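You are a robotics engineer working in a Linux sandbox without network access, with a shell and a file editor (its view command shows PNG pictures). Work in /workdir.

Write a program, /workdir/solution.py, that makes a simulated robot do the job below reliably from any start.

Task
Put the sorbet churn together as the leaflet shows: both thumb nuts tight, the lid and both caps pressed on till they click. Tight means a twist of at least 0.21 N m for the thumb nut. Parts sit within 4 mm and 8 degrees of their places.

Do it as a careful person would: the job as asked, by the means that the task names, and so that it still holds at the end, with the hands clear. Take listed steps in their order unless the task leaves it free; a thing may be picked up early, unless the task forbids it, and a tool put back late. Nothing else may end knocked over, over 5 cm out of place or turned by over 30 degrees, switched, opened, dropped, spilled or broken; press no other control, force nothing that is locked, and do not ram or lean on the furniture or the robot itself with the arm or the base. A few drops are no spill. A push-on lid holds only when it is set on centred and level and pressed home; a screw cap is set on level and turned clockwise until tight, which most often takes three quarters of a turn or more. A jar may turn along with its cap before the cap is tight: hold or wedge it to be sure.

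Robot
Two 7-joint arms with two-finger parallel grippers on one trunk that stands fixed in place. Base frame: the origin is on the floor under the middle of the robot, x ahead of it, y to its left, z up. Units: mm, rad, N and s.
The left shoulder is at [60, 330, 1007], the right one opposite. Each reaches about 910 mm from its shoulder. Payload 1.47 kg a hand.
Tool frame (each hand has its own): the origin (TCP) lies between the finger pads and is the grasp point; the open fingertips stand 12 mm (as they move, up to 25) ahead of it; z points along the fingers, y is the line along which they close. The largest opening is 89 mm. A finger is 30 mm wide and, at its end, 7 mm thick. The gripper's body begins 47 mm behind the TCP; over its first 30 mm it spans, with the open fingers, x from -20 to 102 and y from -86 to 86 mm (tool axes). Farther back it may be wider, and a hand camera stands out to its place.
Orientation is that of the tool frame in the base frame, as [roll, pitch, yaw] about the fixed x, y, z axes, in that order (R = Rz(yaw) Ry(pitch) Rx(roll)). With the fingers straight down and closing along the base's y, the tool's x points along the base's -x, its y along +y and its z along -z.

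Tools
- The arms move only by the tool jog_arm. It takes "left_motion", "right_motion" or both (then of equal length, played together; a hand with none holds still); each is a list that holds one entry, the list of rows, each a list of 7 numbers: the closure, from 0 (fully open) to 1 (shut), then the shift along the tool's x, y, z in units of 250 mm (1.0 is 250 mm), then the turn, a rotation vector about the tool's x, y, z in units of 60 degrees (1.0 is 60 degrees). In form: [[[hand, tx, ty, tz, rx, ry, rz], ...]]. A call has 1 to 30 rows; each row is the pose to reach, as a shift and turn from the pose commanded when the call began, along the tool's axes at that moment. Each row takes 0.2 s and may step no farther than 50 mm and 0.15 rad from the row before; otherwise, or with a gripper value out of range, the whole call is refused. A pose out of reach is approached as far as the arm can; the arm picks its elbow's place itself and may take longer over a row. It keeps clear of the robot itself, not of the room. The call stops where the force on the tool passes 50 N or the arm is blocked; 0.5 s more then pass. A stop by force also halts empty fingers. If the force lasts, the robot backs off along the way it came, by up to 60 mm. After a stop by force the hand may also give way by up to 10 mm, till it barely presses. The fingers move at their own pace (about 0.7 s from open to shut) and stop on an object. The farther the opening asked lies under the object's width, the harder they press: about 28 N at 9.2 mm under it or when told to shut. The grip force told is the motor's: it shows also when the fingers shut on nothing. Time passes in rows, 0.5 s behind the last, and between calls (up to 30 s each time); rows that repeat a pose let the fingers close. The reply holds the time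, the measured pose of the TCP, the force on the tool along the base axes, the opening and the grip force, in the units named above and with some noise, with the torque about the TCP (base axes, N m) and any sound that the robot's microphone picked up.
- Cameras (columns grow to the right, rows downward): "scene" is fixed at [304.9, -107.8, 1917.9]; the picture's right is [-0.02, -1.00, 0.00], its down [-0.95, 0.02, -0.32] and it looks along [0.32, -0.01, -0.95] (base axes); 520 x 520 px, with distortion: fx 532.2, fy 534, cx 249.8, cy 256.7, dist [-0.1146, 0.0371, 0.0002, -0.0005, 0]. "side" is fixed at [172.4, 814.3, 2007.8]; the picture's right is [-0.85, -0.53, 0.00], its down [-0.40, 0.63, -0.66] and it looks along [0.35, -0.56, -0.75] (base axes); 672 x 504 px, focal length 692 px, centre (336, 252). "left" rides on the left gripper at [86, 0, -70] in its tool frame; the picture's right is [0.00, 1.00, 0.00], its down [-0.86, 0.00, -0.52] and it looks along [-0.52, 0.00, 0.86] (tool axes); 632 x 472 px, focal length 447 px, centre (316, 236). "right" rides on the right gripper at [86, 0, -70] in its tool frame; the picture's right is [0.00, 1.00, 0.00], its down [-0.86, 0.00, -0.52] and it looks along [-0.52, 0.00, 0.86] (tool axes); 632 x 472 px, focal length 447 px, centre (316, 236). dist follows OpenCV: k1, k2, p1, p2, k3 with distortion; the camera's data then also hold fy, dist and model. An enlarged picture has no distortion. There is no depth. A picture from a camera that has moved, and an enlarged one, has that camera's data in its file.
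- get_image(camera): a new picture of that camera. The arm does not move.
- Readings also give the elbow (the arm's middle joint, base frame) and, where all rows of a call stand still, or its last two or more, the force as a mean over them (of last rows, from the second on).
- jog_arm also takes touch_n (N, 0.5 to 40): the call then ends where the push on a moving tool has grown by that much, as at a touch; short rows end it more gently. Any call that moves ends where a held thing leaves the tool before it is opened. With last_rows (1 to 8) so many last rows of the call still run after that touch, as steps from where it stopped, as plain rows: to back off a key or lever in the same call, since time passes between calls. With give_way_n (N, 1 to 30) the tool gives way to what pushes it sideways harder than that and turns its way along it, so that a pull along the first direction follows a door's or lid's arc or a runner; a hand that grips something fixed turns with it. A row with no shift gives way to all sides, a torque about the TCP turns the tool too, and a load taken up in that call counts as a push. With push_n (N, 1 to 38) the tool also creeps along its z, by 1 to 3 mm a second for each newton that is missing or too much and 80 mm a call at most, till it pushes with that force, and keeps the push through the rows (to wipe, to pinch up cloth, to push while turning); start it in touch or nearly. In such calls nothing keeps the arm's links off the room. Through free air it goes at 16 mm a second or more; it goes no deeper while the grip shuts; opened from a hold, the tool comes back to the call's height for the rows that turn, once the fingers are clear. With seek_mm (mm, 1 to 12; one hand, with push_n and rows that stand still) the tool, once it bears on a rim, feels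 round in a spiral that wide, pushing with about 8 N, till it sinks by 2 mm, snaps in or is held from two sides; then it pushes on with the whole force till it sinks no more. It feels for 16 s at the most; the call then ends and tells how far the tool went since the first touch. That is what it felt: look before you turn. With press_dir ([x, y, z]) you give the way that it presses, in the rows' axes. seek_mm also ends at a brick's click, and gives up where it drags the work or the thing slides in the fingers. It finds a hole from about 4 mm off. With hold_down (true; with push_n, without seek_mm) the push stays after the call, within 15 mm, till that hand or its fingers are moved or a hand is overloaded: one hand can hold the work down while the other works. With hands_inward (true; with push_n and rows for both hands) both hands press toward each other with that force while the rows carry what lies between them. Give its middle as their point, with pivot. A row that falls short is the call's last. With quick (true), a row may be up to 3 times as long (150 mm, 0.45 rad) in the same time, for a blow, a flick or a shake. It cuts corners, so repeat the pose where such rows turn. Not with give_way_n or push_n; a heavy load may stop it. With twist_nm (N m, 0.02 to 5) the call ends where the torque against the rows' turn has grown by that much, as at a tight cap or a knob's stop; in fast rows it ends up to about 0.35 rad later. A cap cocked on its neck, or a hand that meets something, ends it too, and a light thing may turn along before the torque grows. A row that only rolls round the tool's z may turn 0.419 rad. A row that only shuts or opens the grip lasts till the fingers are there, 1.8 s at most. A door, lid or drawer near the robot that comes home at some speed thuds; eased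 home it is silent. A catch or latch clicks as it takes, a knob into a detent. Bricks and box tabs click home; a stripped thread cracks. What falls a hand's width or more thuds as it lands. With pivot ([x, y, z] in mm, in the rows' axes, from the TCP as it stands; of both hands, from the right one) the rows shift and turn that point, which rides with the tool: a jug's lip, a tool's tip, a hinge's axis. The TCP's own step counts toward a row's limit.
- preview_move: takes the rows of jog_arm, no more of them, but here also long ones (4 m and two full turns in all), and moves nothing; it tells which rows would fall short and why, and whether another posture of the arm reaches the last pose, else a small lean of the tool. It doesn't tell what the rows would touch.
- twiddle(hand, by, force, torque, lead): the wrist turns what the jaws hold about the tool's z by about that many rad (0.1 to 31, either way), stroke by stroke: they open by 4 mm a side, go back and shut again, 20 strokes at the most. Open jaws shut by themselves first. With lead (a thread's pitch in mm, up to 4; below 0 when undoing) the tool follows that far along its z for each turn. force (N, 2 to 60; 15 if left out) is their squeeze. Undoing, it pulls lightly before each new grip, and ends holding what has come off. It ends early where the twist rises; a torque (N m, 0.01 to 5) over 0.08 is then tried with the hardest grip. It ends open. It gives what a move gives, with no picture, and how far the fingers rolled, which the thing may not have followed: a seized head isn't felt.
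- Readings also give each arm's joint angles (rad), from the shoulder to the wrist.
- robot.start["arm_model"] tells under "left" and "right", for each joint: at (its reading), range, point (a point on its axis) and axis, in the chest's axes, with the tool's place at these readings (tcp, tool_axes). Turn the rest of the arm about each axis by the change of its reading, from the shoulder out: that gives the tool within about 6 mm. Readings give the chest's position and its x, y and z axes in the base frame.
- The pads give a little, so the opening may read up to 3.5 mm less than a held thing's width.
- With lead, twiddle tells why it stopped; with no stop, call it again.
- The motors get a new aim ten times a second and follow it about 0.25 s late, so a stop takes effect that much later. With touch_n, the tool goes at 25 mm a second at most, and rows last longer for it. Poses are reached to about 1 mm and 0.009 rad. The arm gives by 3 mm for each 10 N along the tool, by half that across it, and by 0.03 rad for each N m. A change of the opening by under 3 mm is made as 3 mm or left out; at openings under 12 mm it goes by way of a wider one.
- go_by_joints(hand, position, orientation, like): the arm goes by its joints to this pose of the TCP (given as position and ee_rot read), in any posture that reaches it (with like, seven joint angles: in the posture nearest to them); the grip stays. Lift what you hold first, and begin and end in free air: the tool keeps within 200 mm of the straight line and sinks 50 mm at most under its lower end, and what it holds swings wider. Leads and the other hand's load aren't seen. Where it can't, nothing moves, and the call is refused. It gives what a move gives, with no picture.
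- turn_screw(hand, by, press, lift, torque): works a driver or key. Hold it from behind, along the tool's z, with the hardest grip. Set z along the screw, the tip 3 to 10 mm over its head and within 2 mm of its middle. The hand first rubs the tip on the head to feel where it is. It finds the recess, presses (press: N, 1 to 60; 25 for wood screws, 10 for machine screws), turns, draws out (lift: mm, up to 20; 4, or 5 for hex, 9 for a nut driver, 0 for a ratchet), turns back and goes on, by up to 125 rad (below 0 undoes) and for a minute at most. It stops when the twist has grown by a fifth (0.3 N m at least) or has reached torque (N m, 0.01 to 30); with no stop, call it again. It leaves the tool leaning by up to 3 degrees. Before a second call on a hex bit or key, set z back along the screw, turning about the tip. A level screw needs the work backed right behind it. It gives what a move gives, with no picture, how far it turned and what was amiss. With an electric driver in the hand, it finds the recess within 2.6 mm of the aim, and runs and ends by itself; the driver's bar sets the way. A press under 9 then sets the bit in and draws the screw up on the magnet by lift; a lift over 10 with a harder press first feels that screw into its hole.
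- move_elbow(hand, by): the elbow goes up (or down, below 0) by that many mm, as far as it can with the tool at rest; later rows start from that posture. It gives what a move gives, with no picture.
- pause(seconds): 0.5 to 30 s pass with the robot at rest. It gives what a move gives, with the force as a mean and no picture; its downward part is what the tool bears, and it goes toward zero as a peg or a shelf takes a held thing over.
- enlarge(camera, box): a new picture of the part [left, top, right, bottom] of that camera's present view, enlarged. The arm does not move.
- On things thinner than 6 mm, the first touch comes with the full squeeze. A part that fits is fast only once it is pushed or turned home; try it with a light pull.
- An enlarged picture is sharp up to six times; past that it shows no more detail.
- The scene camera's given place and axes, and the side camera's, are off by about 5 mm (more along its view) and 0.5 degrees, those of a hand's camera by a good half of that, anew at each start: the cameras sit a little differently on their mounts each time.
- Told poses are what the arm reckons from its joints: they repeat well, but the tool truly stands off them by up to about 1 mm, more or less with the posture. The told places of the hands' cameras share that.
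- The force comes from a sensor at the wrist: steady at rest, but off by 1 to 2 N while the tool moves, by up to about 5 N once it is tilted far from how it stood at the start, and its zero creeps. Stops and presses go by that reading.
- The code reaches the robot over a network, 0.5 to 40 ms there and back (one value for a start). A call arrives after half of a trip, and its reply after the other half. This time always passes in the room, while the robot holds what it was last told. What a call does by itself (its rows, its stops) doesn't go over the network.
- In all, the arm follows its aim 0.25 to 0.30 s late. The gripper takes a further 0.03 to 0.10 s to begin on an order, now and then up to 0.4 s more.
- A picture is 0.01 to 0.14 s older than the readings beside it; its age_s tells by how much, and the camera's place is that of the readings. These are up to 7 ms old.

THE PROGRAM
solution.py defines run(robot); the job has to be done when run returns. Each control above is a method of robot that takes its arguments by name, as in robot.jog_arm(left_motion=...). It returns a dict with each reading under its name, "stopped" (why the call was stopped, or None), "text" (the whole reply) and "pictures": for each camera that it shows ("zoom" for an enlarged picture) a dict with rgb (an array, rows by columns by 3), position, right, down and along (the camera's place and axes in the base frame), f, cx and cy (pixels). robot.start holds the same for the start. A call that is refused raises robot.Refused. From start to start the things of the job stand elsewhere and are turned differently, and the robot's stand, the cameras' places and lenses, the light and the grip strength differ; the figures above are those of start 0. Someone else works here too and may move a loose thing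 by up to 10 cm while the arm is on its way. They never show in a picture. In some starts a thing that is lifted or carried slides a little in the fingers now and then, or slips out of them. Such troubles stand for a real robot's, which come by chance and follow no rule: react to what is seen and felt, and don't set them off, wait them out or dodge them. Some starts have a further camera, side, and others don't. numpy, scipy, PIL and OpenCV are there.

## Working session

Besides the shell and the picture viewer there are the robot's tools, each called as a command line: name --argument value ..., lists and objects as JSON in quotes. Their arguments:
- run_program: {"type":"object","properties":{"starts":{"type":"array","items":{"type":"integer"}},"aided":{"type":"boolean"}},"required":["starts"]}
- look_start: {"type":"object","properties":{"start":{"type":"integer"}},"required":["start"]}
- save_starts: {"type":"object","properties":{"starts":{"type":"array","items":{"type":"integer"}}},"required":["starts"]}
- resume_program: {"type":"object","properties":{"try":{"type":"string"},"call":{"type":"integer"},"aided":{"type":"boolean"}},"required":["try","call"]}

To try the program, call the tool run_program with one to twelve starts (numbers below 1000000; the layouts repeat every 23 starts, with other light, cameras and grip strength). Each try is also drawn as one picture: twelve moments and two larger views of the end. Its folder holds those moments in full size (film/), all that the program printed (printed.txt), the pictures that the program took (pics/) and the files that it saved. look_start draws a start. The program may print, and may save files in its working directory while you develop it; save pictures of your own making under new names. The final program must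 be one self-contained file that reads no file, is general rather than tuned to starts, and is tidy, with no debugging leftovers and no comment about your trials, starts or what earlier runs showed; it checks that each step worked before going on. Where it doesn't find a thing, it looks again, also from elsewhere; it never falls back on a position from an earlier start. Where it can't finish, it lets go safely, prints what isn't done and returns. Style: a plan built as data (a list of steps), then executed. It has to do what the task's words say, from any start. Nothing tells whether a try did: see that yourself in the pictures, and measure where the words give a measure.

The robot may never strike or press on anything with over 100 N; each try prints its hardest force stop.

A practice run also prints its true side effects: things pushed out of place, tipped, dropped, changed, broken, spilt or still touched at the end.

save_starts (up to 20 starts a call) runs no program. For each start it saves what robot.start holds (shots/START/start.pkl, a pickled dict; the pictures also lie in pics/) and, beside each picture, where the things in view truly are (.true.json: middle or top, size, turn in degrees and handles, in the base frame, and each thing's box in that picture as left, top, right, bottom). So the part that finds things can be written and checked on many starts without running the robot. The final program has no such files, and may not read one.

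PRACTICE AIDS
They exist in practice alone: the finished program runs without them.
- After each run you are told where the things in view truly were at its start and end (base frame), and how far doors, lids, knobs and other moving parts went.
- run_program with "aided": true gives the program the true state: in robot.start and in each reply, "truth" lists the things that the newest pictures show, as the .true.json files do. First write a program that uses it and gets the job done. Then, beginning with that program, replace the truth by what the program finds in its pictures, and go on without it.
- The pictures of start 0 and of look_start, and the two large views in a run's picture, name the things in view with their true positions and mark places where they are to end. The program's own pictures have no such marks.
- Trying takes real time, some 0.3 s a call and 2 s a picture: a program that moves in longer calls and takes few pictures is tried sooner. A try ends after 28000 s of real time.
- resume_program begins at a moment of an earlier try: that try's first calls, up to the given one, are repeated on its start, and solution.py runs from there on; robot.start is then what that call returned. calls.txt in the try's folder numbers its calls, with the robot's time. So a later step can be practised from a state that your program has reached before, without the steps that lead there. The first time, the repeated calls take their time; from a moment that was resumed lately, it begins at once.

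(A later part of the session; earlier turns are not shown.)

run_program --starts '[62,106,107,110,111,116,118,120,122,126,131,132]' --aided true

```text
start 62: the program ran to its end; ended at 1732 s after 815 calls; force stops 0; side effects: none; picture: runs/026_start62/film.png
truly, at the start (base frame, mm): churn tub middle [699.0, -80.0, 818.0], turned 89.0 degrees; steel canister middle [751.0, -423.0, 794.0], turned -80.0 degrees; freezer pack middle [611.0, -284.0, 790.0], turned 10.0 degrees; freezer pack middle [620.0, -334.0, 790.0], turned 10.0 degrees; freezer pack middle [628.0, -383.0, 790.0], turned 10.0 degrees; freezer pack middle [636.0, -432.0, 790.0], turned 10.0 degrees; churn paddle middle [730.0, -300.0, 821.0], turned -80.0 degrees; cross bar middle [773.0, 203.0, 750.0], turned -88.0 degrees; crank middle [600.0, 181.0, 772.0], turned -88.0 degrees; wooden grip middle [640.0, 221.0, 762.0], turned 129.0 degrees; canister lid middle [679.0, 299.0, 755.0], turned -88.0 degrees; thumb nut middle [690.0, 153.0, 751.0], turned 46.0 degrees; thumb nut middle [598.0, 302.0, 751.0], turned 76.0 degrees; red hub cap middle [718.0, 92.0, 751.0], turned -88.0 degrees; green grip cap middle [655.0, 103.0, 751.0], turned -88.0 degrees; baking tray middle [691.0, 209.0, 746.0], turned -88.0 degrees
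truly, at the end (base frame, mm): churn tub middle [629.0, -85.0, 818.0], turned 88.0 degrees; steel canister middle [630.0, -86.0, 804.0], turned -21.0 degrees; freezer pack middle [667.0, -125.0, 800.0], turned 42.0 degrees; freezer pack middle [590.0, -122.0, 800.0], turned 133.0 degrees; freezer pack middle [670.0, -47.0, 800.0], turned 133.0 degrees; freezer pack middle [592.0, -44.0, 800.0], turned -137.0 degrees; churn paddle middle [630.0, -85.0, 835.0], turned -94.0 degrees; cross bar middle [629.0, -85.0, 878.0], turned -92.0 degrees; crank middle [628.0, -110.0, 913.0], turned -94.0 degrees; wooden grip middle [626.0, -137.0, 912.0], turned 170.0 degrees; canister lid middle [630.0, -86.0, 859.0], turned -164.0 degrees; thumb nut middle [633.0, 3.0, 891.0], turned 11.0 degrees; thumb nut middle [626.0, -173.0, 891.0], turned 110.0 degrees; red hub cap middle [630.0, -85.0, 910.0], turned -30.0 degrees; green grip cap middle [626.0, -138.0, 939.0], turned -90.0 degrees
canister into the tub: the canister slipped out of the jaws
The churn is put together.

start 106: the program ran to its end; ended at 1486 s after 701 calls; force stops 0; side effects: none; picture: runs/026_start106/film.png
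truly, at the start (base frame, mm): churn tub middle [632.0, -47.0, 818.0], turned -91.0 degrees; steel canister middle [738.0, -402.0, 794.0], turned -99.0 degrees; freezer pack middle [651.0, -225.0, 790.0], turned -9.0 degrees; freezer pack middle [643.0, -274.0, 790.0], turned -9.0 degrees; freezer pack middle [635.0, -324.0, 790.0], turned -9.0 degrees; freezer pack middle [626.0, -373.0, 790.0], turned -9.0 degrees; churn paddle middle [759.0, -278.0, 821.0], turned -99.0 degrees; cross bar middle [784.0, 303.0, 750.0], turned -70.0 degrees; crank middle [625.0, 231.0, 772.0], turned -70.0 degrees; wooden grip middle [673.0, 291.0, 762.0], turned 137.0 degrees; canister lid middle [666.0, 367.0, 755.0], turned -70.0 degrees; thumb nut middle [583.0, 318.0, 751.0], turned -39.0 degrees; thumb nut middle [716.0, 229.0, 751.0], turned 13.0 degrees; red hub cap middle [764.0, 181.0, 751.0], turned -70.0 degrees; green grip cap middle [702.0, 173.0, 751.0], turned -70.0 degrees; baking tray middle [699.0, -334.0, 753.0], turned -99.0 degrees
truly, at the end (base frame, mm): churn tub middle [631.0, -47.0, 818.0], turned -91.0 degrees; steel canister middle [630.0, -46.0, 804.0], turned -40.0 degrees; freezer pack middle [592.0, -7.0, 800.0], turned 44.0 degrees; freezer pack middle [670.0, -9.0, 800.0], turned -46.0 degrees; freezer pack middle [590.0, -85.0, 800.0], turned -46.0 degrees; freezer pack middle [670.0, -86.0, 800.0], turned -136.0 degrees; churn paddle middle [631.0, -46.0, 835.0], turned -90.0 degrees; cross bar middle [631.0, -47.0, 878.0], turned -91.0 degrees; crank middle [631.0, -71.0, 913.0], turned -90.0 degrees; wooden grip middle [630.0, -98.0, 912.0], turned 62.0 degrees; canister lid middle [630.0, -46.0, 859.0], turned -54.0 degrees; thumb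 nut middle [629.0, -135.0, 891.0], turned 10.0 degrees; thumb nut middle [632.0, 41.0, 891.0], turned -75.0 degrees; red hub cap middle [631.0, -46.0, 910.0], turned -42.0 degrees; green grip cap middle [630.0, -99.0, 939.0], turned -71.0 degrees
The churn is put together.

start 107: the program ran to its end; ended at 1513 s after 746 calls; force stops 0; side effects: none; picture: runs/026_start107/film.png
truly, at the start (base frame, mm): churn tub middle [682.0, -56.0, 818.0], turned 10.0 degrees; steel canister middle [719.0, -387.0, 794.0], turned -89.0 degrees; freezer pack middle [602.0, -228.0, 790.0], turned 1.0 degrees; freezer pack middle [603.0, -278.0, 790.0], turned 1.0 degrees; freezer pack middle [603.0, -328.0, 790.0], turned 1.0 degrees; freezer pack middle [604.0, -378.0, 790.0], turned 1.0 degrees; churn paddle middle [718.0, -262.0, 821.0], turned -89.0 degrees; cross bar middle [770.0, 210.0, 750.0], turned -90.0 degrees; crank middle [598.0, 170.0, 772.0], turned 89.0 degrees; wooden grip middle [825.0, 200.0, 758.0], turned 30.0 degrees; canister lid middle [619.0, 329.0, 756.0], turned -75.0 degrees; thumb nut middle [641.0, 231.0, 751.0], turned -169.0 degrees; thumb nut middle [824.0, 252.0, 747.0], turned 89.0 degrees; red hub cap middle [710.0, 102.0, 751.0], turned -90.0 degrees; green grip cap middle [648.0, 115.0, 751.0], turned -90.0 degrees; baking tray middle [688.0, 220.0, 746.0], turned -90.0 degrees
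truly, at the end (base frame, mm): churn tub middle [642.0, -62.0, 818.0], turned -59.0 degrees; steel canister middle [643.0, -63.0, 804.0], turned -105.0 degrees; freezer pack middle [588.0, -49.0, 800.0], turned -104.0 degrees; freezer pack middle [629.0, -116.0, 800.0], turned -13.0 degrees; freezer pack middle [695.0, -75.0, 800.0], turned 76.0 degrees; freezer pack middle [655.0, -9.0, 800.0], turned 167.0 degrees; churn paddle middle [642.0, -62.0, 835.0], turned -63.0 degrees; cross bar middle [642.0, -62.0, 878.0], turned -59.0 degrees; crank middle [630.0, -40.0, 913.0], turned 118.0 degrees; wooden grip middle [616.0, -16.0, 912.0], turned -14.0 degrees; canister lid middle [643.0, -63.0, 859.0], turned -49.0 degrees; thumb nut middle [596.0, 13.0, 891.0], turned 110.0 degrees; thumb nut middle [688.0, -137.0, 891.0], turned 21.0 degrees; red hub cap middle [642.0, -62.0, 910.0], turned -26.0 degrees; green grip cap middle [616.0, -15.0, 939.0], turned -107.0 degrees
The churn is put together.

start 110: the program ran to its end; ended at 1537 s after 747 calls; force stops 0; side effects: none; picture: runs/026_start110/film.png
truly, at the start (base frame, mm): churn tub middle [697.0, 32.0, 818.0], turned 170.0 degrees; steel canister middle [783.0, -326.0, 794.0], turned -74.0 degrees; freezer pack middle [629.0, -203.0, 790.0], turned 16.0 degrees; freezer pack middle [643.0, -251.0, 790.0], turned 16.0 degrees; freezer pack middle [656.0, -299.0, 790.0], turned 16.0 degrees; freezer pack middle [670.0, -348.0, 790.0], turned 16.0 degrees; churn paddle middle [750.0, -206.0, 821.0], turned -74.0 degrees; cross bar middle [770.0, 310.0, 750.0], turned -90.0 degrees; crank middle [609.0, 306.0, 772.0], turned 174.0 degrees; wooden grip middle [659.0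, 254.0, 762.0], turned -130.0 degrees; canister lid middle [616.0, 410.0, 755.0], turned 34.0 degrees; thumb nut middle [849.0, 277.0, 747.0], turned -71.0 degrees; thumb nut middle [710.0, 260.0, 751.0], turned -90.0 degrees; red hub cap middle [710.0, 202.0, 751.0], turned -90.0 degrees; green grip cap middle [648.0, 215.0, 751.0], turned -90.0 degrees; baking tray middle [719.0, -282.0, 753.0], turned -74.0 degrees
truly, at the end (base frame, mm): churn tub middle [640.0, 11.0, 818.0], turned 104.0 degrees; steel canister middle [641.0, 10.0, 804.0], turned -1.0 degrees; freezer pack middle [670.0, 57.0, 800.0], turned 149.0 degrees; freezer pack middle [688.0, -18.0, 800.0], turned 58.0 degrees; freezer pack middle [613.0, -36.0, 800.0], turned 149.0 degrees; freezer pack middle [594.0, 39.0, 800.0], turned 59.0 degrees; churn paddle middle [641.0, 10.0, 835.0], turned -74.0 degrees; cross bar middle [640.0, 11.0, 878.0], turned -76.0 degrees; crank middle [634.0, 34.0, 913.0], turned 106.0 degrees; wooden grip middle [626.0, 60.0, 912.0], turned 156.0 degrees; canister lid middle [641.0, 10.0, 859.0], turned -72.0 degrees; thumb nut middle [661.0, -75.0, 891.0], turned -108.0 degrees; thumb nut middle [620.0, 96.0, 891.0], turned -169.0 degrees; red hub cap middle [641.0, 10.0, 910.0], turned 148.0 degrees; green grip cap middle [626.0, 62.0, 939.0], turned -164.0 degrees
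The churn is put together.

start 111: the program ran to its end; ended at 1611 s after 870 calls; force stops 0; side effects: none; picture: runs/026_start111/film.png
truly, at the start (base frame, mm): churn tub middle [665.0, -33.0, 818.0], turned -14.0 degrees; steel canister middle [749.0, -360.0, 794.0], turned -89.0 degrees; freezer pack middle [630.0, -203.0, 790.0], turned 1.0 degrees; freezer pack middle [631.0, -253.0, 790.0], turned 1.0 degrees; freezer pack middle [633.0, -303.0, 790.0], turned 1.0 degrees; freezer pack middle [634.0, -353.0, 790.0], turned 1.0 degrees; churn paddle middle [746.0, -235.0, 821.0], turned -89.0 degrees; cross bar middle [784.0, 262.0, 750.0], turned -91.0 degrees; crank middle [609.0, 219.0, 772.0], turned -89.0 degrees; wooden grip middle [609.0, 370.0, 762.0], turned 110.0 degrees; canister lid middle [696.0, 364.0, 755.0], turned -91.0 degrees; thumb nut middle [658.0, 259.0, 751.0], turned -41.0 degrees; thumb nut middle [732.0, 272.0, 751.0], turned -155.0 degrees; red hub cap middle [721.0, 156.0, 751.0], turned -91.0 degrees; green grip cap middle [659.0, 170.0, 751.0], turned -91.0 degrees
truly, at the end (base frame, mm): churn tub middle [649.0, -10.0, 818.0], turned -77.0 degrees; steel canister middle [648.0, -9.0, 804.0], turned -17.0 degrees; freezer pack middle [603.0, 19.0, 800.0], turned -122.0 degrees; freezer pack middle [678.0, 38.0, 800.0], turned -31.0 degrees; freezer pack middle [637.0, -3.0, 804.0], turned -117.0 degrees; freezer pack middle [620.0, -57.0, 800.0], turned 149.0 degrees; churn paddle middle [746.0, -235.0, 821.0], turned -89.0 degrees; cross bar middle [784.0, 262.0, 750.0], turned -91.0 degrees; crank middle [609.0, 219.0, 772.0], turned -89.0 degrees; wooden grip middle [609.0,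 370.0, 762.0], turned 110.0 degrees; canister lid middle [696.0, 364.0, 755.0], turned -91.0 degrees; thumb nut middle [658.0, 259.0, 751.0], turned -41.0 degrees; thumb nut middle [732.0, 272.0, 751.0], turned -155.0 degrees; red hub cap middle [721.0, 156.0, 751.0], turned -91.0 degrees; green grip cap middle [659.0, 170.0, 751.0], turned -91.0 degrees
freezer pack 4 into its slot: the freezer pack is not in its seat
freezer pack 4 into its slot: no freezer pack is to be seen
freezer pack 4 into its slot: no freezer pack is to be seen
freezer pack 4 into its slot: no freezer pack is to be seen
freezer pack 4 into its slot: no freezer pack is to be seen
Not done: freezer pack 4 into its slot; paddle into the canister; lid pressed on; cross bar over the posts; left thumb nut onto its stud; right thumb nut onto its stud; right thumb nut tight; left thumb nut tight; crank onto the paddle; red cap pressed onto the hub; wooden grip onto the pin; green cap pressed onto the pin; crank along the bar

start 116: the program ran to its end; ended at 1618 s after 783 calls; force stops 0; side effects: none; picture: runs/026_start116/film.png
truly, at the start (base frame, mm): churn tub middle [758.0, 32.0, 818.0], turned 82.0 degrees; steel canister middle [724.0, -325.0, 794.0], turned -88.0 degrees; freezer pack middle [604.0, -169.0, 790.0], turned 2.0 degrees; freezer pack middle [606.0, -219.0, 790.0], turned 2.0 degrees; freezer pack middle [607.0, -269.0, 790.0], turned 2.0 degrees; freezer pack middle [609.0, -319.0, 790.0], turned 2.0 degrees; churn paddle middle [720.0, -200.0, 821.0], turned -88.0 degrees; cross bar middle [770.0, 310.0, 750.0], turned -90.0 degrees; crank middle [596.0, 296.0, 772.0], turned -90.0 degrees; wooden grip middle [643.0, 252.0, 762.0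], turned -110.0 degrees; canister lid middle [660.0, 393.0, 755.0], turned 88.0 degrees; thumb nut middle [824.0, 253.0, 747.0], turned -38.0 degrees; thumb nut middle [699.0, 284.0, 751.0], turned -47.0 degrees; red hub cap middle [710.0, 202.0, 751.0], turned -90.0 degrees; green grip cap middle [648.0, 215.0, 751.0], turned -90.0 degrees
truly, at the end (base frame, mm): churn tub middle [625.0, 29.0, 818.0], turned 88.0 degrees; steel canister middle [626.0, 29.0, 804.0], turned -30.0 degrees; freezer pack middle [663.0, -11.0, 800.0], turned 42.0 degrees; freezer pack middle [588.0, 69.0, 800.0], turned -137.0 degrees; freezer pack middle [665.0, 67.0, 800.0], turned -47.0 degrees; freezer pack middle [585.0, -9.0, 800.0], turned 133.0 degrees; churn paddle middle [625.0, 30.0, 835.0], turned -92.0 degrees; cross bar middle [625.0, 30.0, 878.0], turned -92.0 degrees; crank middle [624.0, 5.0, 913.0], turned -91.0 degrees; wooden grip middle [624.0, -22.0, 912.0], turned -82.0 degrees; canister lid middle [626.0, 29.0, 859.0], turned 103.0 degrees; thumb nut middle [621.0, -59.0, 891.0], turned -96.0 degrees; thumb nut middle [628.0, 117.0, 891.0], turned -90.0 degrees; red hub cap middle [625.0, 30.0, 910.0], turned 162.0 degrees; green grip cap middle [624.0, -23.0, 939.0], turned -47.0 degrees
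freezer pack 3 into its slot: the freezer pack can't be gripped where it stands
The churn is put together.

start 118: the program ran to its end; ended at 2287 s after 1334 calls; force stops 0; side effects: none; picture: runs/026_start118/film.png
truly, at the start (base frame, mm): churn tub middle [669.0, 61.0, 818.0], turned -178.0 degrees; steel canister middle [720.0, -347.0, 794.0], turned -84.0 degrees; freezer pack middle [590.0, -200.0, 790.0], turned 6.0 degrees; freezer pack middle [595.0, -249.0, 790.0], turned 6.0 degrees; freezer pack middle [600.0, -299.0, 790.0], turned 6.0 degrees; freezer pack middle [605.0, -349.0, 790.0], turned 6.0 degrees; churn paddle middle [708.0, -223.0, 821.0], turned -84.0 degrees; cross bar middle [770.0, 310.0, 750.0], turned -90.0 degrees; crank middle [593.0, 426.0, 772.0], turned 99.0 degrees; wooden grip middle [677.0, 266.0, 762.0], turned 28.0 degrees; canister lid middle [680.0, 410.0, 755.0], turned -90.0 degrees; thumb nut middle [852.0, 292.0, 747.0], turned 82.0 degrees; thumb nut middle [611.0, 279.0, 751.0], turned 70.0 degrees; red hub cap middle [710.0, 202.0, 751.0], turned -90.0 degrees; green grip cap middle [648.0, 215.0, 751.0], turned -90.0 degrees; baking tray middle [665.0, -293.0, 753.0], turned -84.0 degrees
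truly, at the end (base frame, mm): churn tub middle [640.0, 21.0, 818.0], turned 101.0 degrees; steel canister middle [640.0, 21.0, 804.0], turned -28.0 degrees; freezer pack middle [596.0, 51.0, 800.0], turned -124.0 degrees; freezer pack middle [610.0, -25.0, 800.0], turned -34.0 degrees; freezer pack middle [686.0, -9.0, 800.0], turned 56.0 degrees; freezer pack middle [670.0, 67.0, 800.0], turned 146.0 degrees; churn paddle middle [641.0, 21.0, 835.0], turned -78.0 degrees; cross bar middle [641.0, 22.0, 878.0], turned -79.0 degrees; crank middle [593.0, 426.0, 772.0], turned 99.0 degrees; wooden grip middle [677.0, 266.0, 762.0], turned 28.0 degrees; canister lid middle [640.0, 21.0, 859.0], turned -114.0 degrees; thumb nut middle [623.0, 107.0, 891.0], turned 7.0 degrees; thumb nut middle [631.0, 283.0, 757.0], turned 117.0 degrees; red hub cap middle [710.0, 202.0, 751.0], turned -90.0 degrees; green grip cap middle [648.0, 215.0, 751.0], turned -90.0 degrees
left thumb nut onto its stud: the thumb nut slipped out of the jaws
right thumb nut onto its stud: no thumb nut is to be seen
right thumb nut onto its stud: no thumb nut is to be seen
right thumb nut onto its stud: no thumb nut is to be seen
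right thumb nut onto its stud: no thumb nut is to be seen
right thumb nut onto its stud: no thumb nut is to be seen
Not done: right thumb nut onto its stud; right thumb nut tight; left thumb nut tight; crank onto the paddle; red cap pressed onto the hub; wooden grip onto the pin; green cap pressed onto the pin; crank along the bar

start 120: the program ran to its end; ended at 1512 s after 735 calls; force stops 0; side effects: none; picture: runs/026_start120/film.png
truly, at the start (base frame, mm): churn tub middle [678.0, -17.0, 818.0], turned -71.0 degrees; steel canister middle [786.0, -382.0, 794.0], turned -78.0 degrees; freezer pack middle [639.0, -250.0, 790.0], turned 12.0 degrees; freezer pack middle [650.0, -299.0, 790.0], turned 12.0 degrees; freezer pack middle [660.0, -348.0, 790.0], turned 12.0 degrees; freezer pack middle [671.0, -397.0, 790.0], turned 12.0 degrees; churn paddle middle [759.0, -260.0, 821.0], turned -78.0 degrees; cross bar middle [770.0, 260.0, 750.0], turned -90.0 degrees; crank middle [595.0, 349.0, 772.0], turned 117.0 degrees; wooden grip middle [751.0, 392.0, 762.0], turned 106.0 degrees; canister lid middle [680.0, 360.0, 755.0], turned -90.0 degrees; thumb nut middle [684.0, 248.0, 751.0], turned 165.0 degrees; thumb nut middle [846.0, 249.0, 747.0], turned -85.0 degrees; red hub cap middle [710.0, 152.0, 751.0], turned -90.0 degrees; green grip cap middle [648.0, 165.0, 751.0], turned -90.0 degrees
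truly, at the end (base frame, mm): churn tub middle [664.0, -34.0, 818.0], turned -84.0 degrees; steel canister middle [665.0, -34.0, 804.0], turned -12.0 degrees; freezer pack middle [708.0, -68.0, 800.0], turned 51.0 degrees; freezer pack middle [630.0, -77.0, 800.0], turned 142.0 degrees; freezer pack middle [700.0, 9.0, 800.0], turned 142.0 degrees; freezer pack middle [622.0, 0.0, 800.0], turned 51.0 degrees; churn paddle middle [665.0, -35.0, 835.0], turned -87.0 degrees; cross bar middle [664.0, -34.0, 878.0], turned -84.0 degrees; crank middle [664.0, -10.0, 913.0], turned 93.0 degrees; wooden grip middle [662.0, 17.0, 912.0], turned 88.0 degrees; canister lid middle [665.0, -34.0, 859.0], turned -174.0 degrees; thumb nut middle [655.0, 54.0, 891.0], turned 130.0 degrees; thumb nut middle [674.0, -121.0, 891.0], turned -118.0 degrees; red hub cap middle [665.0, -35.0, 910.0], turned 156.0 degrees; green grip cap middle [662.0, 19.0, 939.0], turned -102.0 degrees
The churn is put together.

start 122: the program ran to its end; ended at 1772 s after 862 calls; force stops 0; side effects: none; picture: runs/026_start122/film.png
truly, at the start (base frame, mm): churn tub middle [679.0, -69.0, 818.0], turned 9.0 degrees; steel canister middle [750.0, -437.0, 794.0], turned -79.0 degrees; freezer pack middle [607.0, -301.0, 790.0], turned 11.0 degrees; freezer pack middle [616.0, -350.0, 790.0], turned 11.0 degrees; freezer pack middle [625.0, -400.0, 790.0], turned 11.0 degrees; freezer pack middle [635.0, -449.0, 790.0], turned 11.0 degrees; churn paddle middle [726.0, -314.0, 821.0], turned -79.0 degrees; cross bar middle [770.0, 210.0, 750.0], turned -90.0 degrees; crank middle [609.0, 221.0, 772.0], turned 89.0 degrees; wooden grip middle [819.0, 294.0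, 758.0], turned -119.0 degrees; canister lid middle [680.0, 310.0, 755.0], turned -90.0 degrees; thumb nut middle [589.0, 297.0, 751.0], turned -90.0 degrees; thumb nut middle [715.0, 177.0, 751.0], turned 1.0 degrees; red hub cap middle [710.0, 102.0, 751.0], turned -90.0 degrees; green grip cap middle [648.0, 115.0, 751.0], turned -90.0 degrees; baking tray middle [688.0, 220.0, 746.0], turned -90.0 degrees
truly, at the end (base frame, mm): churn tub middle [652.0, -74.0, 818.0], turned -74.0 degrees; steel canister middle [653.0, -74.0, 804.0], turned 12.0 degrees; freezer pack middle [701.0, -100.0, 800.0], turned 61.0 degrees; freezer pack middle [626.0, -122.0, 800.0], turned 151.0 degrees; freezer pack middle [678.0, -25.0, 800.0], turned 152.0 degrees; freezer pack middle [604.0, -48.0, 800.0], turned 61.0 degrees; churn paddle middle [653.0, -74.0, 835.0], turned -74.0 degrees; cross bar middle [652.0, -74.0, 878.0], turned -74.0 degrees; crank middle [647.0, -50.0, 913.0], turned 105.0 degrees; wooden grip middle [639.0, -24.0, 912.0], turned -141.0 degrees; canister lid middle [653.0, -74.0, 859.0], turned -74.0 degrees; thumb nut middle [676.0, -158.0, 891.0], turned 109.0 degrees; thumb nut middle [627.0, 11.0, 891.0], turned -73.0 degrees; red hub cap middle [653.0, -74.0, 910.0], turned -30.0 degrees; green grip cap middle [639.0, -22.0, 939.0], turned -89.0 degrees
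draw the tub within reach: the fingers met something beside the tub
right thumb nut onto its stud: there is no free way for the hand
right thumb nut onto its stud: there is no free way for the hand
backing off: there is no free way for the hand
backing off: there is no free way for the hand
right thumb nut onto its stud: there is no free way for the hand
The churn is put together.

start 126: the program ran to its end; ended at 1488 s after 692 calls; force stops 0; side effects: none; picture: runs/026_start126/film.png
truly, at the start (base frame, mm): churn tub middle [595.0, -118.0, 818.0], turned -98.0 degrees; steel canister middle [820.0, -474.0, 794.0], turned -65.0 degrees; freezer pack middle [648.0, -378.0, 790.0], turned 25.0 degrees; freezer pack middle [669.0, -423.0, 790.0], turned 25.0 degrees; freezer pack middle [690.0, -469.0, 790.0], turned 25.0 degrees; freezer pack middle [711.0, -514.0, 790.0], turned 25.0 degrees; churn paddle middle [767.0, -361.0, 821.0], turned -65.0 degrees; cross bar middle [770.0, 160.0, 750.0], turned -90.0 degrees; crank middle [611.0, 138.0, 772.0], turned 86.0 degrees; wooden grip middle [671.0, 181.0, 762.0], turned -175.0 degrees; canister lid middle [680.0, 260.0, 755.0], turned -90.0 degrees; thumb nut middle [832.0, 143.0, 747.0], turned -40.0 degrees; thumb nut middle [588.0, 210.0, 751.0], turned -11.0 degrees; red hub cap middle [710.0, 52.0, 751.0], turned -90.0 degrees; green grip cap middle [648.0, 65.0, 751.0], turned -90.0 degrees; baking tray middle [688.0, 170.0, 746.0], turned -90.0 degrees
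truly, at the end (base frame, mm): churn tub middle [593.0, -117.0, 818.0], turned -98.0 degrees; steel canister middle [594.0, -118.0, 804.0], turned 17.0 degrees; freezer pack middle [626.0, -162.0, 800.0], turned 36.0 degrees; freezer pack middle [549.0, -151.0, 800.0], turned 126.0 degrees; freezer pack middle [637.0, -85.0, 800.0], turned 127.0 degrees; freezer pack middle [561.0, -74.0, 800.0], turned -143.0 degrees; churn paddle middle [593.0, -117.0, 835.0], turned -100.0 degrees; cross bar middle [593.0, -117.0, 878.0], turned -98.0 degrees; crank middle [598.0, -93.0, 913.0], turned 80.0 degrees; wooden grip middle [603.0, -66.0, 912.0], turned 118.0 degrees; canister lid middle [594.0, -118.0, 859.0], turned -128.0 degrees; thumb nut middle [606.0, -30.0, 891.0], turned -138.0 degrees; thumb nut middle [581.0, -205.0, 891.0], turned -61.0 degrees; red hub cap middle [593.0, -117.0, 910.0], turned -54.0 degrees; green grip cap middle [603.0, -65.0, 939.0], turned -84.0 degrees
The churn is put together.

start 131: the program ran to its end; ended at 1686 s after 777 calls; force stops 0; side effects: none; picture: runs/026_start131/film.png
truly, at the start (base frame, mm): churn tub middle [699.0, -80.0, 818.0], turned 89.0 degrees; steel canister middle [751.0, -423.0, 794.0], turned -80.0 degrees; freezer pack middle [611.0, -284.0, 790.0], turned 10.0 degrees; freezer pack middle [620.0, -334.0, 790.0], turned 10.0 degrees; freezer pack middle [628.0, -383.0, 790.0], turned 10.0 degrees; freezer pack middle [636.0, -432.0, 790.0], turned 10.0 degrees; churn paddle middle [730.0, -300.0, 821.0], turned -80.0 degrees; cross bar middle [773.0, 203.0, 750.0], turned -88.0 degrees; crank middle [600.0, 181.0, 772.0], turned -88.0 degrees; wooden grip middle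 [640.0, 221.0, 762.0], turned 129.0 degrees; canister lid middle [679.0, 299.0, 755.0], turned -88.0 degrees; thumb nut middle [690.0, 153.0, 751.0], turned 46.0 degrees; thumb nut middle [598.0, 302.0, 751.0], turned 76.0 degrees; red hub cap middle [718.0, 92.0, 751.0], turned -88.0 degrees; green grip cap middle [655.0, 103.0, 751.0], turned -88.0 degrees
truly, at the end (base frame, mm): churn tub middle [632.0, -75.0, 818.0], turned 88.0 degrees; steel canister middle [633.0, -76.0, 804.0], turned -23.0 degrees; freezer pack middle [591.0, -113.0, 800.0], turned 132.0 degrees; freezer pack middle [670.0, -116.0, 800.0], turned 43.0 degrees; freezer pack middle [672.0, -38.0, 800.0], turned 133.0 degrees; freezer pack middle [594.0, -36.0, 800.0], turned -137.0 degrees; churn paddle middle [633.0, -75.0, 835.0], turned -92.0 degrees; cross bar middle [632.0, -76.0, 878.0], turned -92.0 degrees; crank middle [632.0, -100.0, 913.0], turned -92.0 degrees; wooden grip middle [631.0, -128.0, 912.0], turned 170.0 degrees; canister lid middle [633.0, -76.0, 859.0], turned -119.0 degrees; thumb nut middle [635.0, 13.0, 891.0], turned 14.0 degrees; thumb nut middle [629.0, -163.0, 891.0], turned 90.0 degrees; red hub cap middle [633.0, -75.0, 910.0], turned -30.0 degrees; green grip cap middle [631.0, -129.0, 939.0], turned -75.0 degrees
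The churn is put together.

start 132: the program ran to its end; ended at 1661 s after 757 calls; force stops 0; side effects: none; picture: runs/026_start132/film.png
truly, at the start (base frame, mm): churn tub middle [730.0, -9.0, 818.0], turned -87.0 degrees; steel canister middle [725.0, -386.0, 794.0], turned -95.0 degrees; freezer pack middle [623.0, -217.0, 790.0], turned -5.0 degrees; freezer pack middle [619.0, -266.0, 790.0], turned -5.0 degrees; freezer pack middle [615.0, -316.0, 790.0], turned -5.0 degrees; freezer pack middle [611.0, -366.0, 790.0], turned -5.0 degrees; churn paddle middle [735.0, -261.0, 821.0], turned -95.0 degrees; cross bar middle [770.0, 260.0, 750.0], turned -90.0 degrees; crank middle [642.0, 239.0, 772.0], turned 84.0 degrees; wooden grip middle [706.0, 284.0, 762.0], turned -164.0 degrees; canister lid middle [624.0, 373.0, 755.0], turned 123.0 degrees; thumb nut middle [856.0, 322.0, 747.0], turned 141.0 degrees; thumb nut middle [710.0, 210.0, 751.0], turned -90.0 degrees; red hub cap middle [710.0, 152.0, 751.0], turned -90.0 degrees; green grip cap middle [648.0, 165.0, 751.0], turned -90.0 degrees; baking tray middle [688.0, 270.0, 746.0], turned -90.0 degrees
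truly, at the end (base frame, mm): churn tub middle [658.0, -20.0, 818.0], turned -93.0 degrees; steel canister middle [657.0, -20.0, 804.0], turned -37.0 degrees; freezer pack middle [621.0, 19.0, 800.0], turned -138.0 degrees; freezer pack middle [699.0, 16.0, 800.0], turned -49.0 degrees; freezer pack middle [617.0, -57.0, 800.0], turned -48.0 degrees; freezer pack middle [695.0, -62.0, 800.0], turned 42.0 degrees; churn paddle middle [657.0, -21.0, 835.0], turned -93.0 degrees; cross bar middle [658.0, -20.0, 878.0], turned -93.0 degrees; crank middle [659.0, 4.0, 913.0], turned 87.0 degrees; wooden grip middle [706.0, 284.0, 762.0], turned -164.0 degrees; canister lid middle [657.0, -20.0, 859.0], turned 35.0 degrees; thumb nut middle [654.0, -108.0, 891.0], turned 73.0 degrees; thumb nut middle [662.0, 68.0, 891.0], turned -86.0 degrees; red hub cap middle [710.0, 152.0, 751.0], turned -90.0 degrees; green grip cap middle [648.0, 165.0, 751.0], turned -90.0 degrees
red cap pressed onto the hub: the red hub cap can't be gripped where it stands
red cap pressed onto the hub: the red hub cap can't be gripped where it stands
red cap pressed onto the hub: the red hub cap can't be gripped where it stands
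red cap pressed onto the hub: the red hub cap can't be gripped where it stands
red cap pressed onto the hub: the red hub cap can't be gripped where it stands
Not done: red cap pressed onto the hub; wooden grip onto the pin; green cap pressed onto the pin; crank along the bar
```

```bash
cd /workdir; f=runs/026_start111/log.txt; n=$(grep -n "PACK 4" $f | head -1 | cut -d: -f1); sed -n "$n,+32p" $f | cut -c1-250
```

```text
  489 #252 FREEZER PACK 4 INTO ITS SLOT (real 1310s cpu 142)
  489 #252    plan 0.1s right [ 632.7 -305.9  848.1] h91 t30 open58 at[0. 0.] margin137 berth10.0 score0.92 err[-0.4  1.  -0.7] yaw0.3
  496 #258    plan 0.1s right [ 632.5 -306.4  848.2] h91 t30 open58 at[0. 0.] margin138 berth10.0 score0.85 err[-0.6  0.5 -0.6] yaw0.1
  502 #262    plan 0.1s right [ 632.5 -306.9  848.2] h91 t30 open58 at[0. 0.] margin137 berth10.0 score0.95 err[-0.6 -0.  -0.6] yaw0.4
  511 #269    in grip0 1.00 by [ 0. -0. -0. -0.  0.  0.] err[-0.5  0.1 -0.8] yaw0.3
  511 #269    grabbed w 44.1 f [-0.2  0.2  0.6] [-0.3  0.6  0.2  1.7  0.5  1.  -2. ]
  523 #275    in grip 0.85 by [-1.   0.4 -9.1  0.2  0.5 -0.6] err[-0.1  0.   0.3] yaw1.7 T1/1
  527 #277       touch [693.2 -37.5 965.4] [0.3 0.3 1.7]
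  528 #278       touch [692.3 -36.6 964.1] [0.  0.2 0. ]
  529 #280    in grip 0.11 by [ 0.  0.  0.  0. -0. -0.] err[12.9 -7.5 -1.4] yaw1.2 T19/0
  532 #281       press 8 {} [691.5 -36.5 948.6] [-0.4  0.6 -0.3]
  533 #282    sink True off [-1.2  0.1  0.3] f [-0.9  0.4 -3.3]
  539 #283       touch [693.1 -36.9 897.4] [ 0.1 -0.1  1.8]
  540 #285    in grip 0.21 by [ 0.  0.  0. -0.  0. -0.] err[ 35.6 -21.1 -23.8] yaw0.2 T68/0
  542 #286       press 8 {} [693.5 -36.7 896.9] [-0.9 -0.9  7.3]
  546 #290       touch [693.7 -36.3 897.1] [-0.2 -0.1  2.1]
  549 #292       touch [692.8 -35.5 897. ] [-0.6  0.   1.4]
  552 #294       touch [692.  -36.2 896.9] [-0.2  0.   1.2]
  554 #296       touch [691.6 -37.4 897. ] [ 0.4 -0.2  1.5]
  557 #298       touch [691.7 -38.1 897. ] [0.  0.2 1. ]
  560 #300       touch [693.3 -38.  896.7] [-0.5  0.   0.8]
  562 #302       touch [695.  -37.3 896.8] [-0.1 -0.2 -0.3]
  566 #304       touch [694.6 -35.5 896.1] [-0.2 -0.4  1.4]
  568 #306       touch [694.1 -35.4 895.9] [ 0.4 -1.5  1. ]
  571 #308       touch [692.8 -35.1 896.6] [ 0.4 -1.   0.7]
  574 #310       touch [691.5 -35.7 896.8] [ 0.4 -0.3  1. ]
  576 #312       touch [690.9 -36.8 897. ] [0.3 0.  1.2]
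  579 #314       touch [691.2 -37.9 897.1] [-0.1  0.3  0.6]
  582 #316       touch [692.9 -39.2 896.1] [0.1 0.2 0.6]
  585 #318       touch [693.7 -38.3 896.4] [-0.2 -0.1  0.1]
  588 #320       touch [695.  -38.2 896. ] [0.  0.2 0. ]
  588 #320    sink False off [ 2.6 -1.5 29.2] f [-0.4 -0.1 -4.2]
  588 #320    insert False off [ 2.6 -1.5 29.2] [695.  -38.2 896. ] h-31 t31 w 43.5
```

```bash
cd /workdir; f=runs/026_start118/log.txt; n=$(grep -n "LEFT THUMB NUT ONTO" $f | head -1 | cut -d: -f1); sed -n "$n,+62p" $f | cut -c1-230
```

```text
  766 #414 LEFT THUMB NUT ONTO ITS STUD (real 1669s cpu 187)
  766 #414    plan 0.7s left [610.5 278.3 775. ] h-90 t18 open42 at[0. 0.] margin174 berth7.4 score0.98 err[-0.5 -0.7  0.5]
  775 #420    plan 0.3s left [611.3 279.3 775. ] h-90 t18 open42 at[0. 0.] margin173 berth8.2 score0.86 err[0.3 0.3 0.5]
  782 #424    plan 0.3s left [610.9 280.3 775. ] h-90 t18 open42 at[0. 0.] margin173 berth7.8 score0.91 err[-0.1  1.3  0.6]
  790 #431    in grip0 0.87 by [-0.7 -0.3  0.   0.   0.1  0.4] err[-0.3  2.  -0.6]
  790 #431    grabbed w 25.9 f [ 0.5 -0.4 -0.1] [-0.2  0.6  0.2  1.9  0.3  0.7 -1.8]
  792 #432       < jog_arm stopped in row 3 (left hand): the held thing left the tool; the commanded pose is now the measured one
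  792 #432    TROUBLE the thumb nut slipped out of the jaws
  806 #441       seek 3s tub:0.84[ 0.2  0.8 -0.1] yaw1.0
  833 #457       seek 0s tub:0.84[ 0.2  0.8 -0.1] yaw1.0
  833 #457       seek 0s tub:0.84[ 0.2  0.8 -0.1] yaw1.0
  833 #457       seek 1s tub:0.84[ 0.2  0.8 -0.1] yaw1.0
  833 #457       seek 0s b nut:0.00 b nut:0.95[1.9 2.2 0.5]
  833 #457       seek 0s b nut:0.00 b nut:0.95[1.9 2.2 0.5]
  833 #457       seek 0s b nut:0.00 b nut:0.95[1.9 2.2 0.5]
  841 #461       refit tub 0.92 by [ 2.4 -0.8  0.1  0.  -0.  -0.1] err[2.7 0.  0. ] yaw1.0
  841 #461       seek 1s b nut:0.00 b nut:0.95[1.9 2.2 0.5]
  845 #464       seek 1s b nut:0.00 b nut:0.95[1.9 2.2 0.5]
  845 #465       seek 1s b nut:0.00 b nut:0.95[1.9 2.2 0.5]
  845 #465     10s tub:0.92[2.7 0.  0. ] yaw1.0 lid:0.95[ 2.7 -0.4  0.1] s bar:0.96[ 3.  -0.6  0. ] yaw0.0  pack:1.00[ 2.2 -0.5 -0.4] yaw0.3  pack:1.00[ 3.6 -0.3 -0.4] yaw0.6  pack:0.76[ 2.5  0.2 -0.4] yaw1.2  pack:1.00[ 1.9  0.2 
  845 #465    plan 0.2s left [849.4 293.  771.9] h15 t30 open42 at[0. 0.] margin40 berth10.0 score0.95 err[1.9 2.2 0.5]
  860 #470    plan 0.1s left [848.3 291.4 772. ] h15 t30 open42 at[0. 0.] margin41 berth10.0 score0.90 err[0.7 0.6 0.6]
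  866 #474    plan 0.1s left [848.2 291.9 772.1] h15 t30 open42 at[0. 0.] margin41 berth10.0 score0.82 err[0.6 1.1 0.7]
  874 #481    in grip0 0.81 by [-0.2 -0.3  0.  -0.   0.   0.6] err[ 0.5  0.9 -0.3]
  874 #481    grabbed w 25.9 f [ 0.3 -0.2  0.4] [ 0.1  1.1 -0.1  1.1 -0.2  0.5  0.6]
  884 #487    in grip 0.97 by [ 0.1  0.   0.   0.   0.2 -0.1] err[ 0.2  1.6 -1.8] T1/1
  884 #487       refit tub 0.84 by [-1.6  1.5 -0.1 -0.  -0.   0.1] err[ 1.1  1.5 -0. ] yaw1.0
  884 #487       peg [0.  0.4 0. ]
  890 #491    sink True off [ 0.3 -0.   0.5] f [-0.1  0.3  0.6]
  892 #492       touch [622.5 110.5 921.8] [-0.1 -0.1  0.4]
  892 #492    sink True off [-0.4  0.1 -1.5] f [-0.4  0.2  1.1]
  892 #492    insert True off [-0.4  0.1 -1.5] [622.5 110.5 921.8] h-63 t30 w 25.9
  895 #496       refit thumb nut 0.87 by [ 0.1  0.1 -0.   0.3  0.1  0. ] err[0.5 0.6 0.1]
  906 #503    straddle left height 6.9 [623.4 105.3 920.5] h-22 t0 [ 0.2 -0.3  0.2] err[-0.5  0.  -0.6]
  968 #504       < twiddle fingers rolled: 18.85 | strokes: 7
  980 #511       refit tub 0.74 by [-0.8  1.4  0.1 -0.   0.   0.1] err[ 0.4 -0.1  0. ] yaw0.9
  986 #514    straddle left height 3.8 [622.8 106.2 917.6] h-22 t0 [ 0.  -0.4  0. ] err[-1.   0.2  0.3]
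 1053 #515       < twiddle fingers rolled: 18.675 | strokes: 8 | stopped: the twist at the wrist rose to the torque asked for
 1065 #522       refit tub 0.72 by [-0.8  1.2 -0.  -0.   0.  -0.3] err[ 0.5  0.1 -0. ] yaw0.6
 1071 #525    straddle left height 0.4 [623.  106.6 914.6] h-22 t0 [ 0.3 -0.5  0. ] err[-0.2  0.3  0.8]
 1071 #525 RIGHT THUMB NUT ONTO ITS STUD (real 2033s cpu 211)
 1076 #530       refit tub 0.85 by [ 3.  -0.5  0.1  0.  -0.   0.1] err[ 3.5 -0.4  0.1] yaw0.7
 1076 #530       seek 0s b nut:0.00 b nut:0.87[ 2.7 -0.3  0.9]
 1080 #533       seek 1s b nut:0.73r[  15.2 -126.9   -9.5] T90/0 b nut:0.87[ 2.7 -0.3  0.9]
 1086 #537       refit tub 0.77 by [-1.6  0.4  0.1 -0.  -0.  -0.1] err[ 1.9 -0.   0.1] yaw0.6
 1086 #537       LOST ['thumb nut']
 1086 #537       seek 0s b nut:0.00r b nut:0.87[1.2 0.1 1. ]
 1086 #537     3s tub:0.77[ 1.9 -0.   0.1] yaw0.6 lid:0.95[ 2.  -0.5  0.2] s bar:0.96[ 1.3 -1.6  0.1] yaw0.7  pack:1.00[ 0.6  0.8 -0.2] yaw1.0  pack:1.00[ 2.5 -0.1 -0.2] yaw0.2  pack:0.76[ 1.6  0.8 -0.3] yaw0.8  pack:1.00[ 1.4 -0.
 1088 #540       seek 0s b nut:0.00r b nut:0.87[1.6 0.4 1.1]
 1092 #543       seek 1s b nut:0.75r[  15.3 -126.9   -9.5] T90/0 b nut:0.87[1.6 0.4 1.1]
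 1098 #547       LOST ['thumb nut']
 1098 #547       seek 0s b nut:0.00r b nut:0.87[1.6 0.4 1.1]
 1106 #553       seek 0s b nut:0.00r b nut:0.87[1.6 0.4 1.1]
 1110 #557       seek 0s b nut:0.00r b nut:0.87[1.6 0.4 1.1]
 1114 #561       refit tub 0.75 by [-2.9  0.6 -0.  -0.   0.  -0.1] err[-0.6  0.8  0.3] yaw0.5
 1114 #561       seek 0s b nut:0.00r b nut:0.87[-1.2  1.   1.1]
 1118 #565       seek 0s b nut:0.00r b nut:0.87[-1.2  1.4  1.1]
 1128 #571       refit tub 0.81 by [ 1.2 -0.6 -0.1  0.   0.   0.2] err[0.8 0.6 0.2] yaw0.9
 1128 #571       seek 0s b nut:0.00r b nut:0.87[-0.3  0.7  1.1]
 1133 #575       refit tub 0.83 by [ 0.2 -2.2  0.   0.   0.  -0.3] err[ 1.  -1.5  0.2] yaw0.5
 1133 #575       seek 0s b nut:0.00r b nut:0.87[ 0.4 -1.3  1.1]
 1139 #579       refit tub 0.81 by [ 2.1  1.9  0.  -0.  -0.   0.3] err[3.1 0.3 0.2] yaw0.8
 1139 #579       seek 0s b nut:0.00r b nut:0.87[2.  0.4 1.1]
```

```bash
cd /workdir; f=runs/026_start132/log.txt; n=$(grep -n "RED CAP" $f | head -1 | cut -d: -f1); sed -n "$n,+14p" $f | cut -c1-330; sed -n 1,8p $f | cut -c1-600
```

```text
 1383 #668 RED CAP PRESSED ONTO THE HUB (real 2881s cpu 234)
 1383 #668    plan 1.7s None
 1383 #668    plan 1.5s left [720. 200. 774.] h45 t18 open40 at[0. 0.] margin91 berth10.0 score1.00 err[10.  48.   0.4]
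 1383 #668    plan 1.0s left [660. 230. 774.] h45 t18 open40 at[0. 0.] margin157 berth10.0 score1.00 err[-50.   78.    0.4]
 1383 #668    plan 0.9s left [630. 230. 774.] h45 t18 open40 at[0. 0.] margin186 berth10.0 score1.00 err[-80.   78.    0.4]
 1383 #668    plan 2.2s left [719.1 168.4 777.2] h60 t24 open40 at[0. 0.] margin67 berth2.4 score1.00 err[10.  18.   0.4]
 1383 #668    plan 1.1s left [630. 260. 774.] h60 t18 open40 at[0. 0.] margin176 berth10.0 score1.00 err[-80.  108.    0.4]
 1383 #668    plan 1.1s left [690. 230. 774.] h30 t18 open40 at[0. 0.] margin142 berth10.0 score1.00 err[-20.   78.    0.4]
 1383 #668    plan 1.7s None
 1383 #668    TROUBLE the red hub cap can't be gripped where it stands
 1435 #689       seek 1s tub:0.80[-0.2 -0.6 -0. ] yaw-0.2
 1435 #689       seek 1s tub:0.80[-0.2 -0.6 -0. ] yaw-0.2
 1435 #689       seek 6s tub:0.80[-0.2 -0.6 -0. ] yaw-0.2
 1435 #689     16s tub:0.80[-0.2 -0.6 -0. ] yaw-0.2 lid:0.95[ 0.2 -0.3  0.1] s bar:0.74[ 0.1 -0.5 -0. ] yaw-0.4  pack:1.00[-0.2 -0.5 -0.4] yaw-0.6  pack:0.98[-0.1  0.8 -0.4] yaw-0.5  pack:1.00[-0.6 -0.1 -0.4] yaw-0.4  pack:0.98[-0.9  0.1 -0.4] yaw-0.7 ister:0.98[ 1.2 -0.8 -0. ] addle:0.64[ 0.2 -0.7 -0.5] yaw-0.9 crank:0.73[-0.  
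 1435 #689    plan 1.7s None
    0 #0 FIND THE THINGS (real 1s cpu 1)
    7 #3     60s tub:0.92r[-1.1  0.2 -0. ] yaw0.1 lid:0.99r[ 1.2 -1.3 -4. ] s bar:0.80r[-0.1 -2.3 -4. ] yaw-0.2  pack:0.91r[ 0.6  0.3 -4.5] yaw2.7  pack:0.79r[-0.6  2.3 -4.5] yaw-6.4  pack:0.79r[-1.4  2.  -4.5] yaw-1.8  pack:0.82r[-26.6 -19.   -4.5] yaw-76.6 ister:0.67r[-4.2  4.9 -4. ] addle:0.76r[-1.4  0.5 -4.5] yaw0.7 crank:0.77r[ 0.   1.4 -4. ] yaw0.7 b nut:1.00r[-0.5 -1.4 -3.5] b nut:0.90r[-1.9 -3.3  0.5] b cap:1.00r[-0.2 -1.1 -3.7]  grip:0.83r[ 1.3 -1.4 -4. ] p cap:1.00r[ 0.6 -0.9 -3.7] aflet:0.85r tray:0.84r tray:0.66r (np.float32(-546.67786), np.float32(540.4984))
    7 #3 CALIBRATE THE HAND CAMERAS (real 334s cpu 61)
   79 #26     [array([ 1.6, -0.9, -4.5,  0. ,  0.2,  0.1]), array([ 0.2,  0.5,  2.3, -0.1,  0.3, -0. ])] tub:0.95[-0.3  0.7  0.2] yaw-0.4
   79 #26 LOOK AT THE PARTS (real 420s cpu 67)
   90 #32       refit tub 0.90 by [-2.6  3.   0.  -0.   0.  -1. ] err[-2.9  3.7  0.2] yaw-1.4
  100 #38       refit tub 0.00 by [0. 0. 0. 0. 0. 0.] err[-2.9  3.7  0.2] yaw-1.4
  100 #38       seek 6s tray:1.00[  8.3 593.8  -7.6] yaw4.7 tray:0.59[-48.4   3.   -7.5] yaw5.1
```

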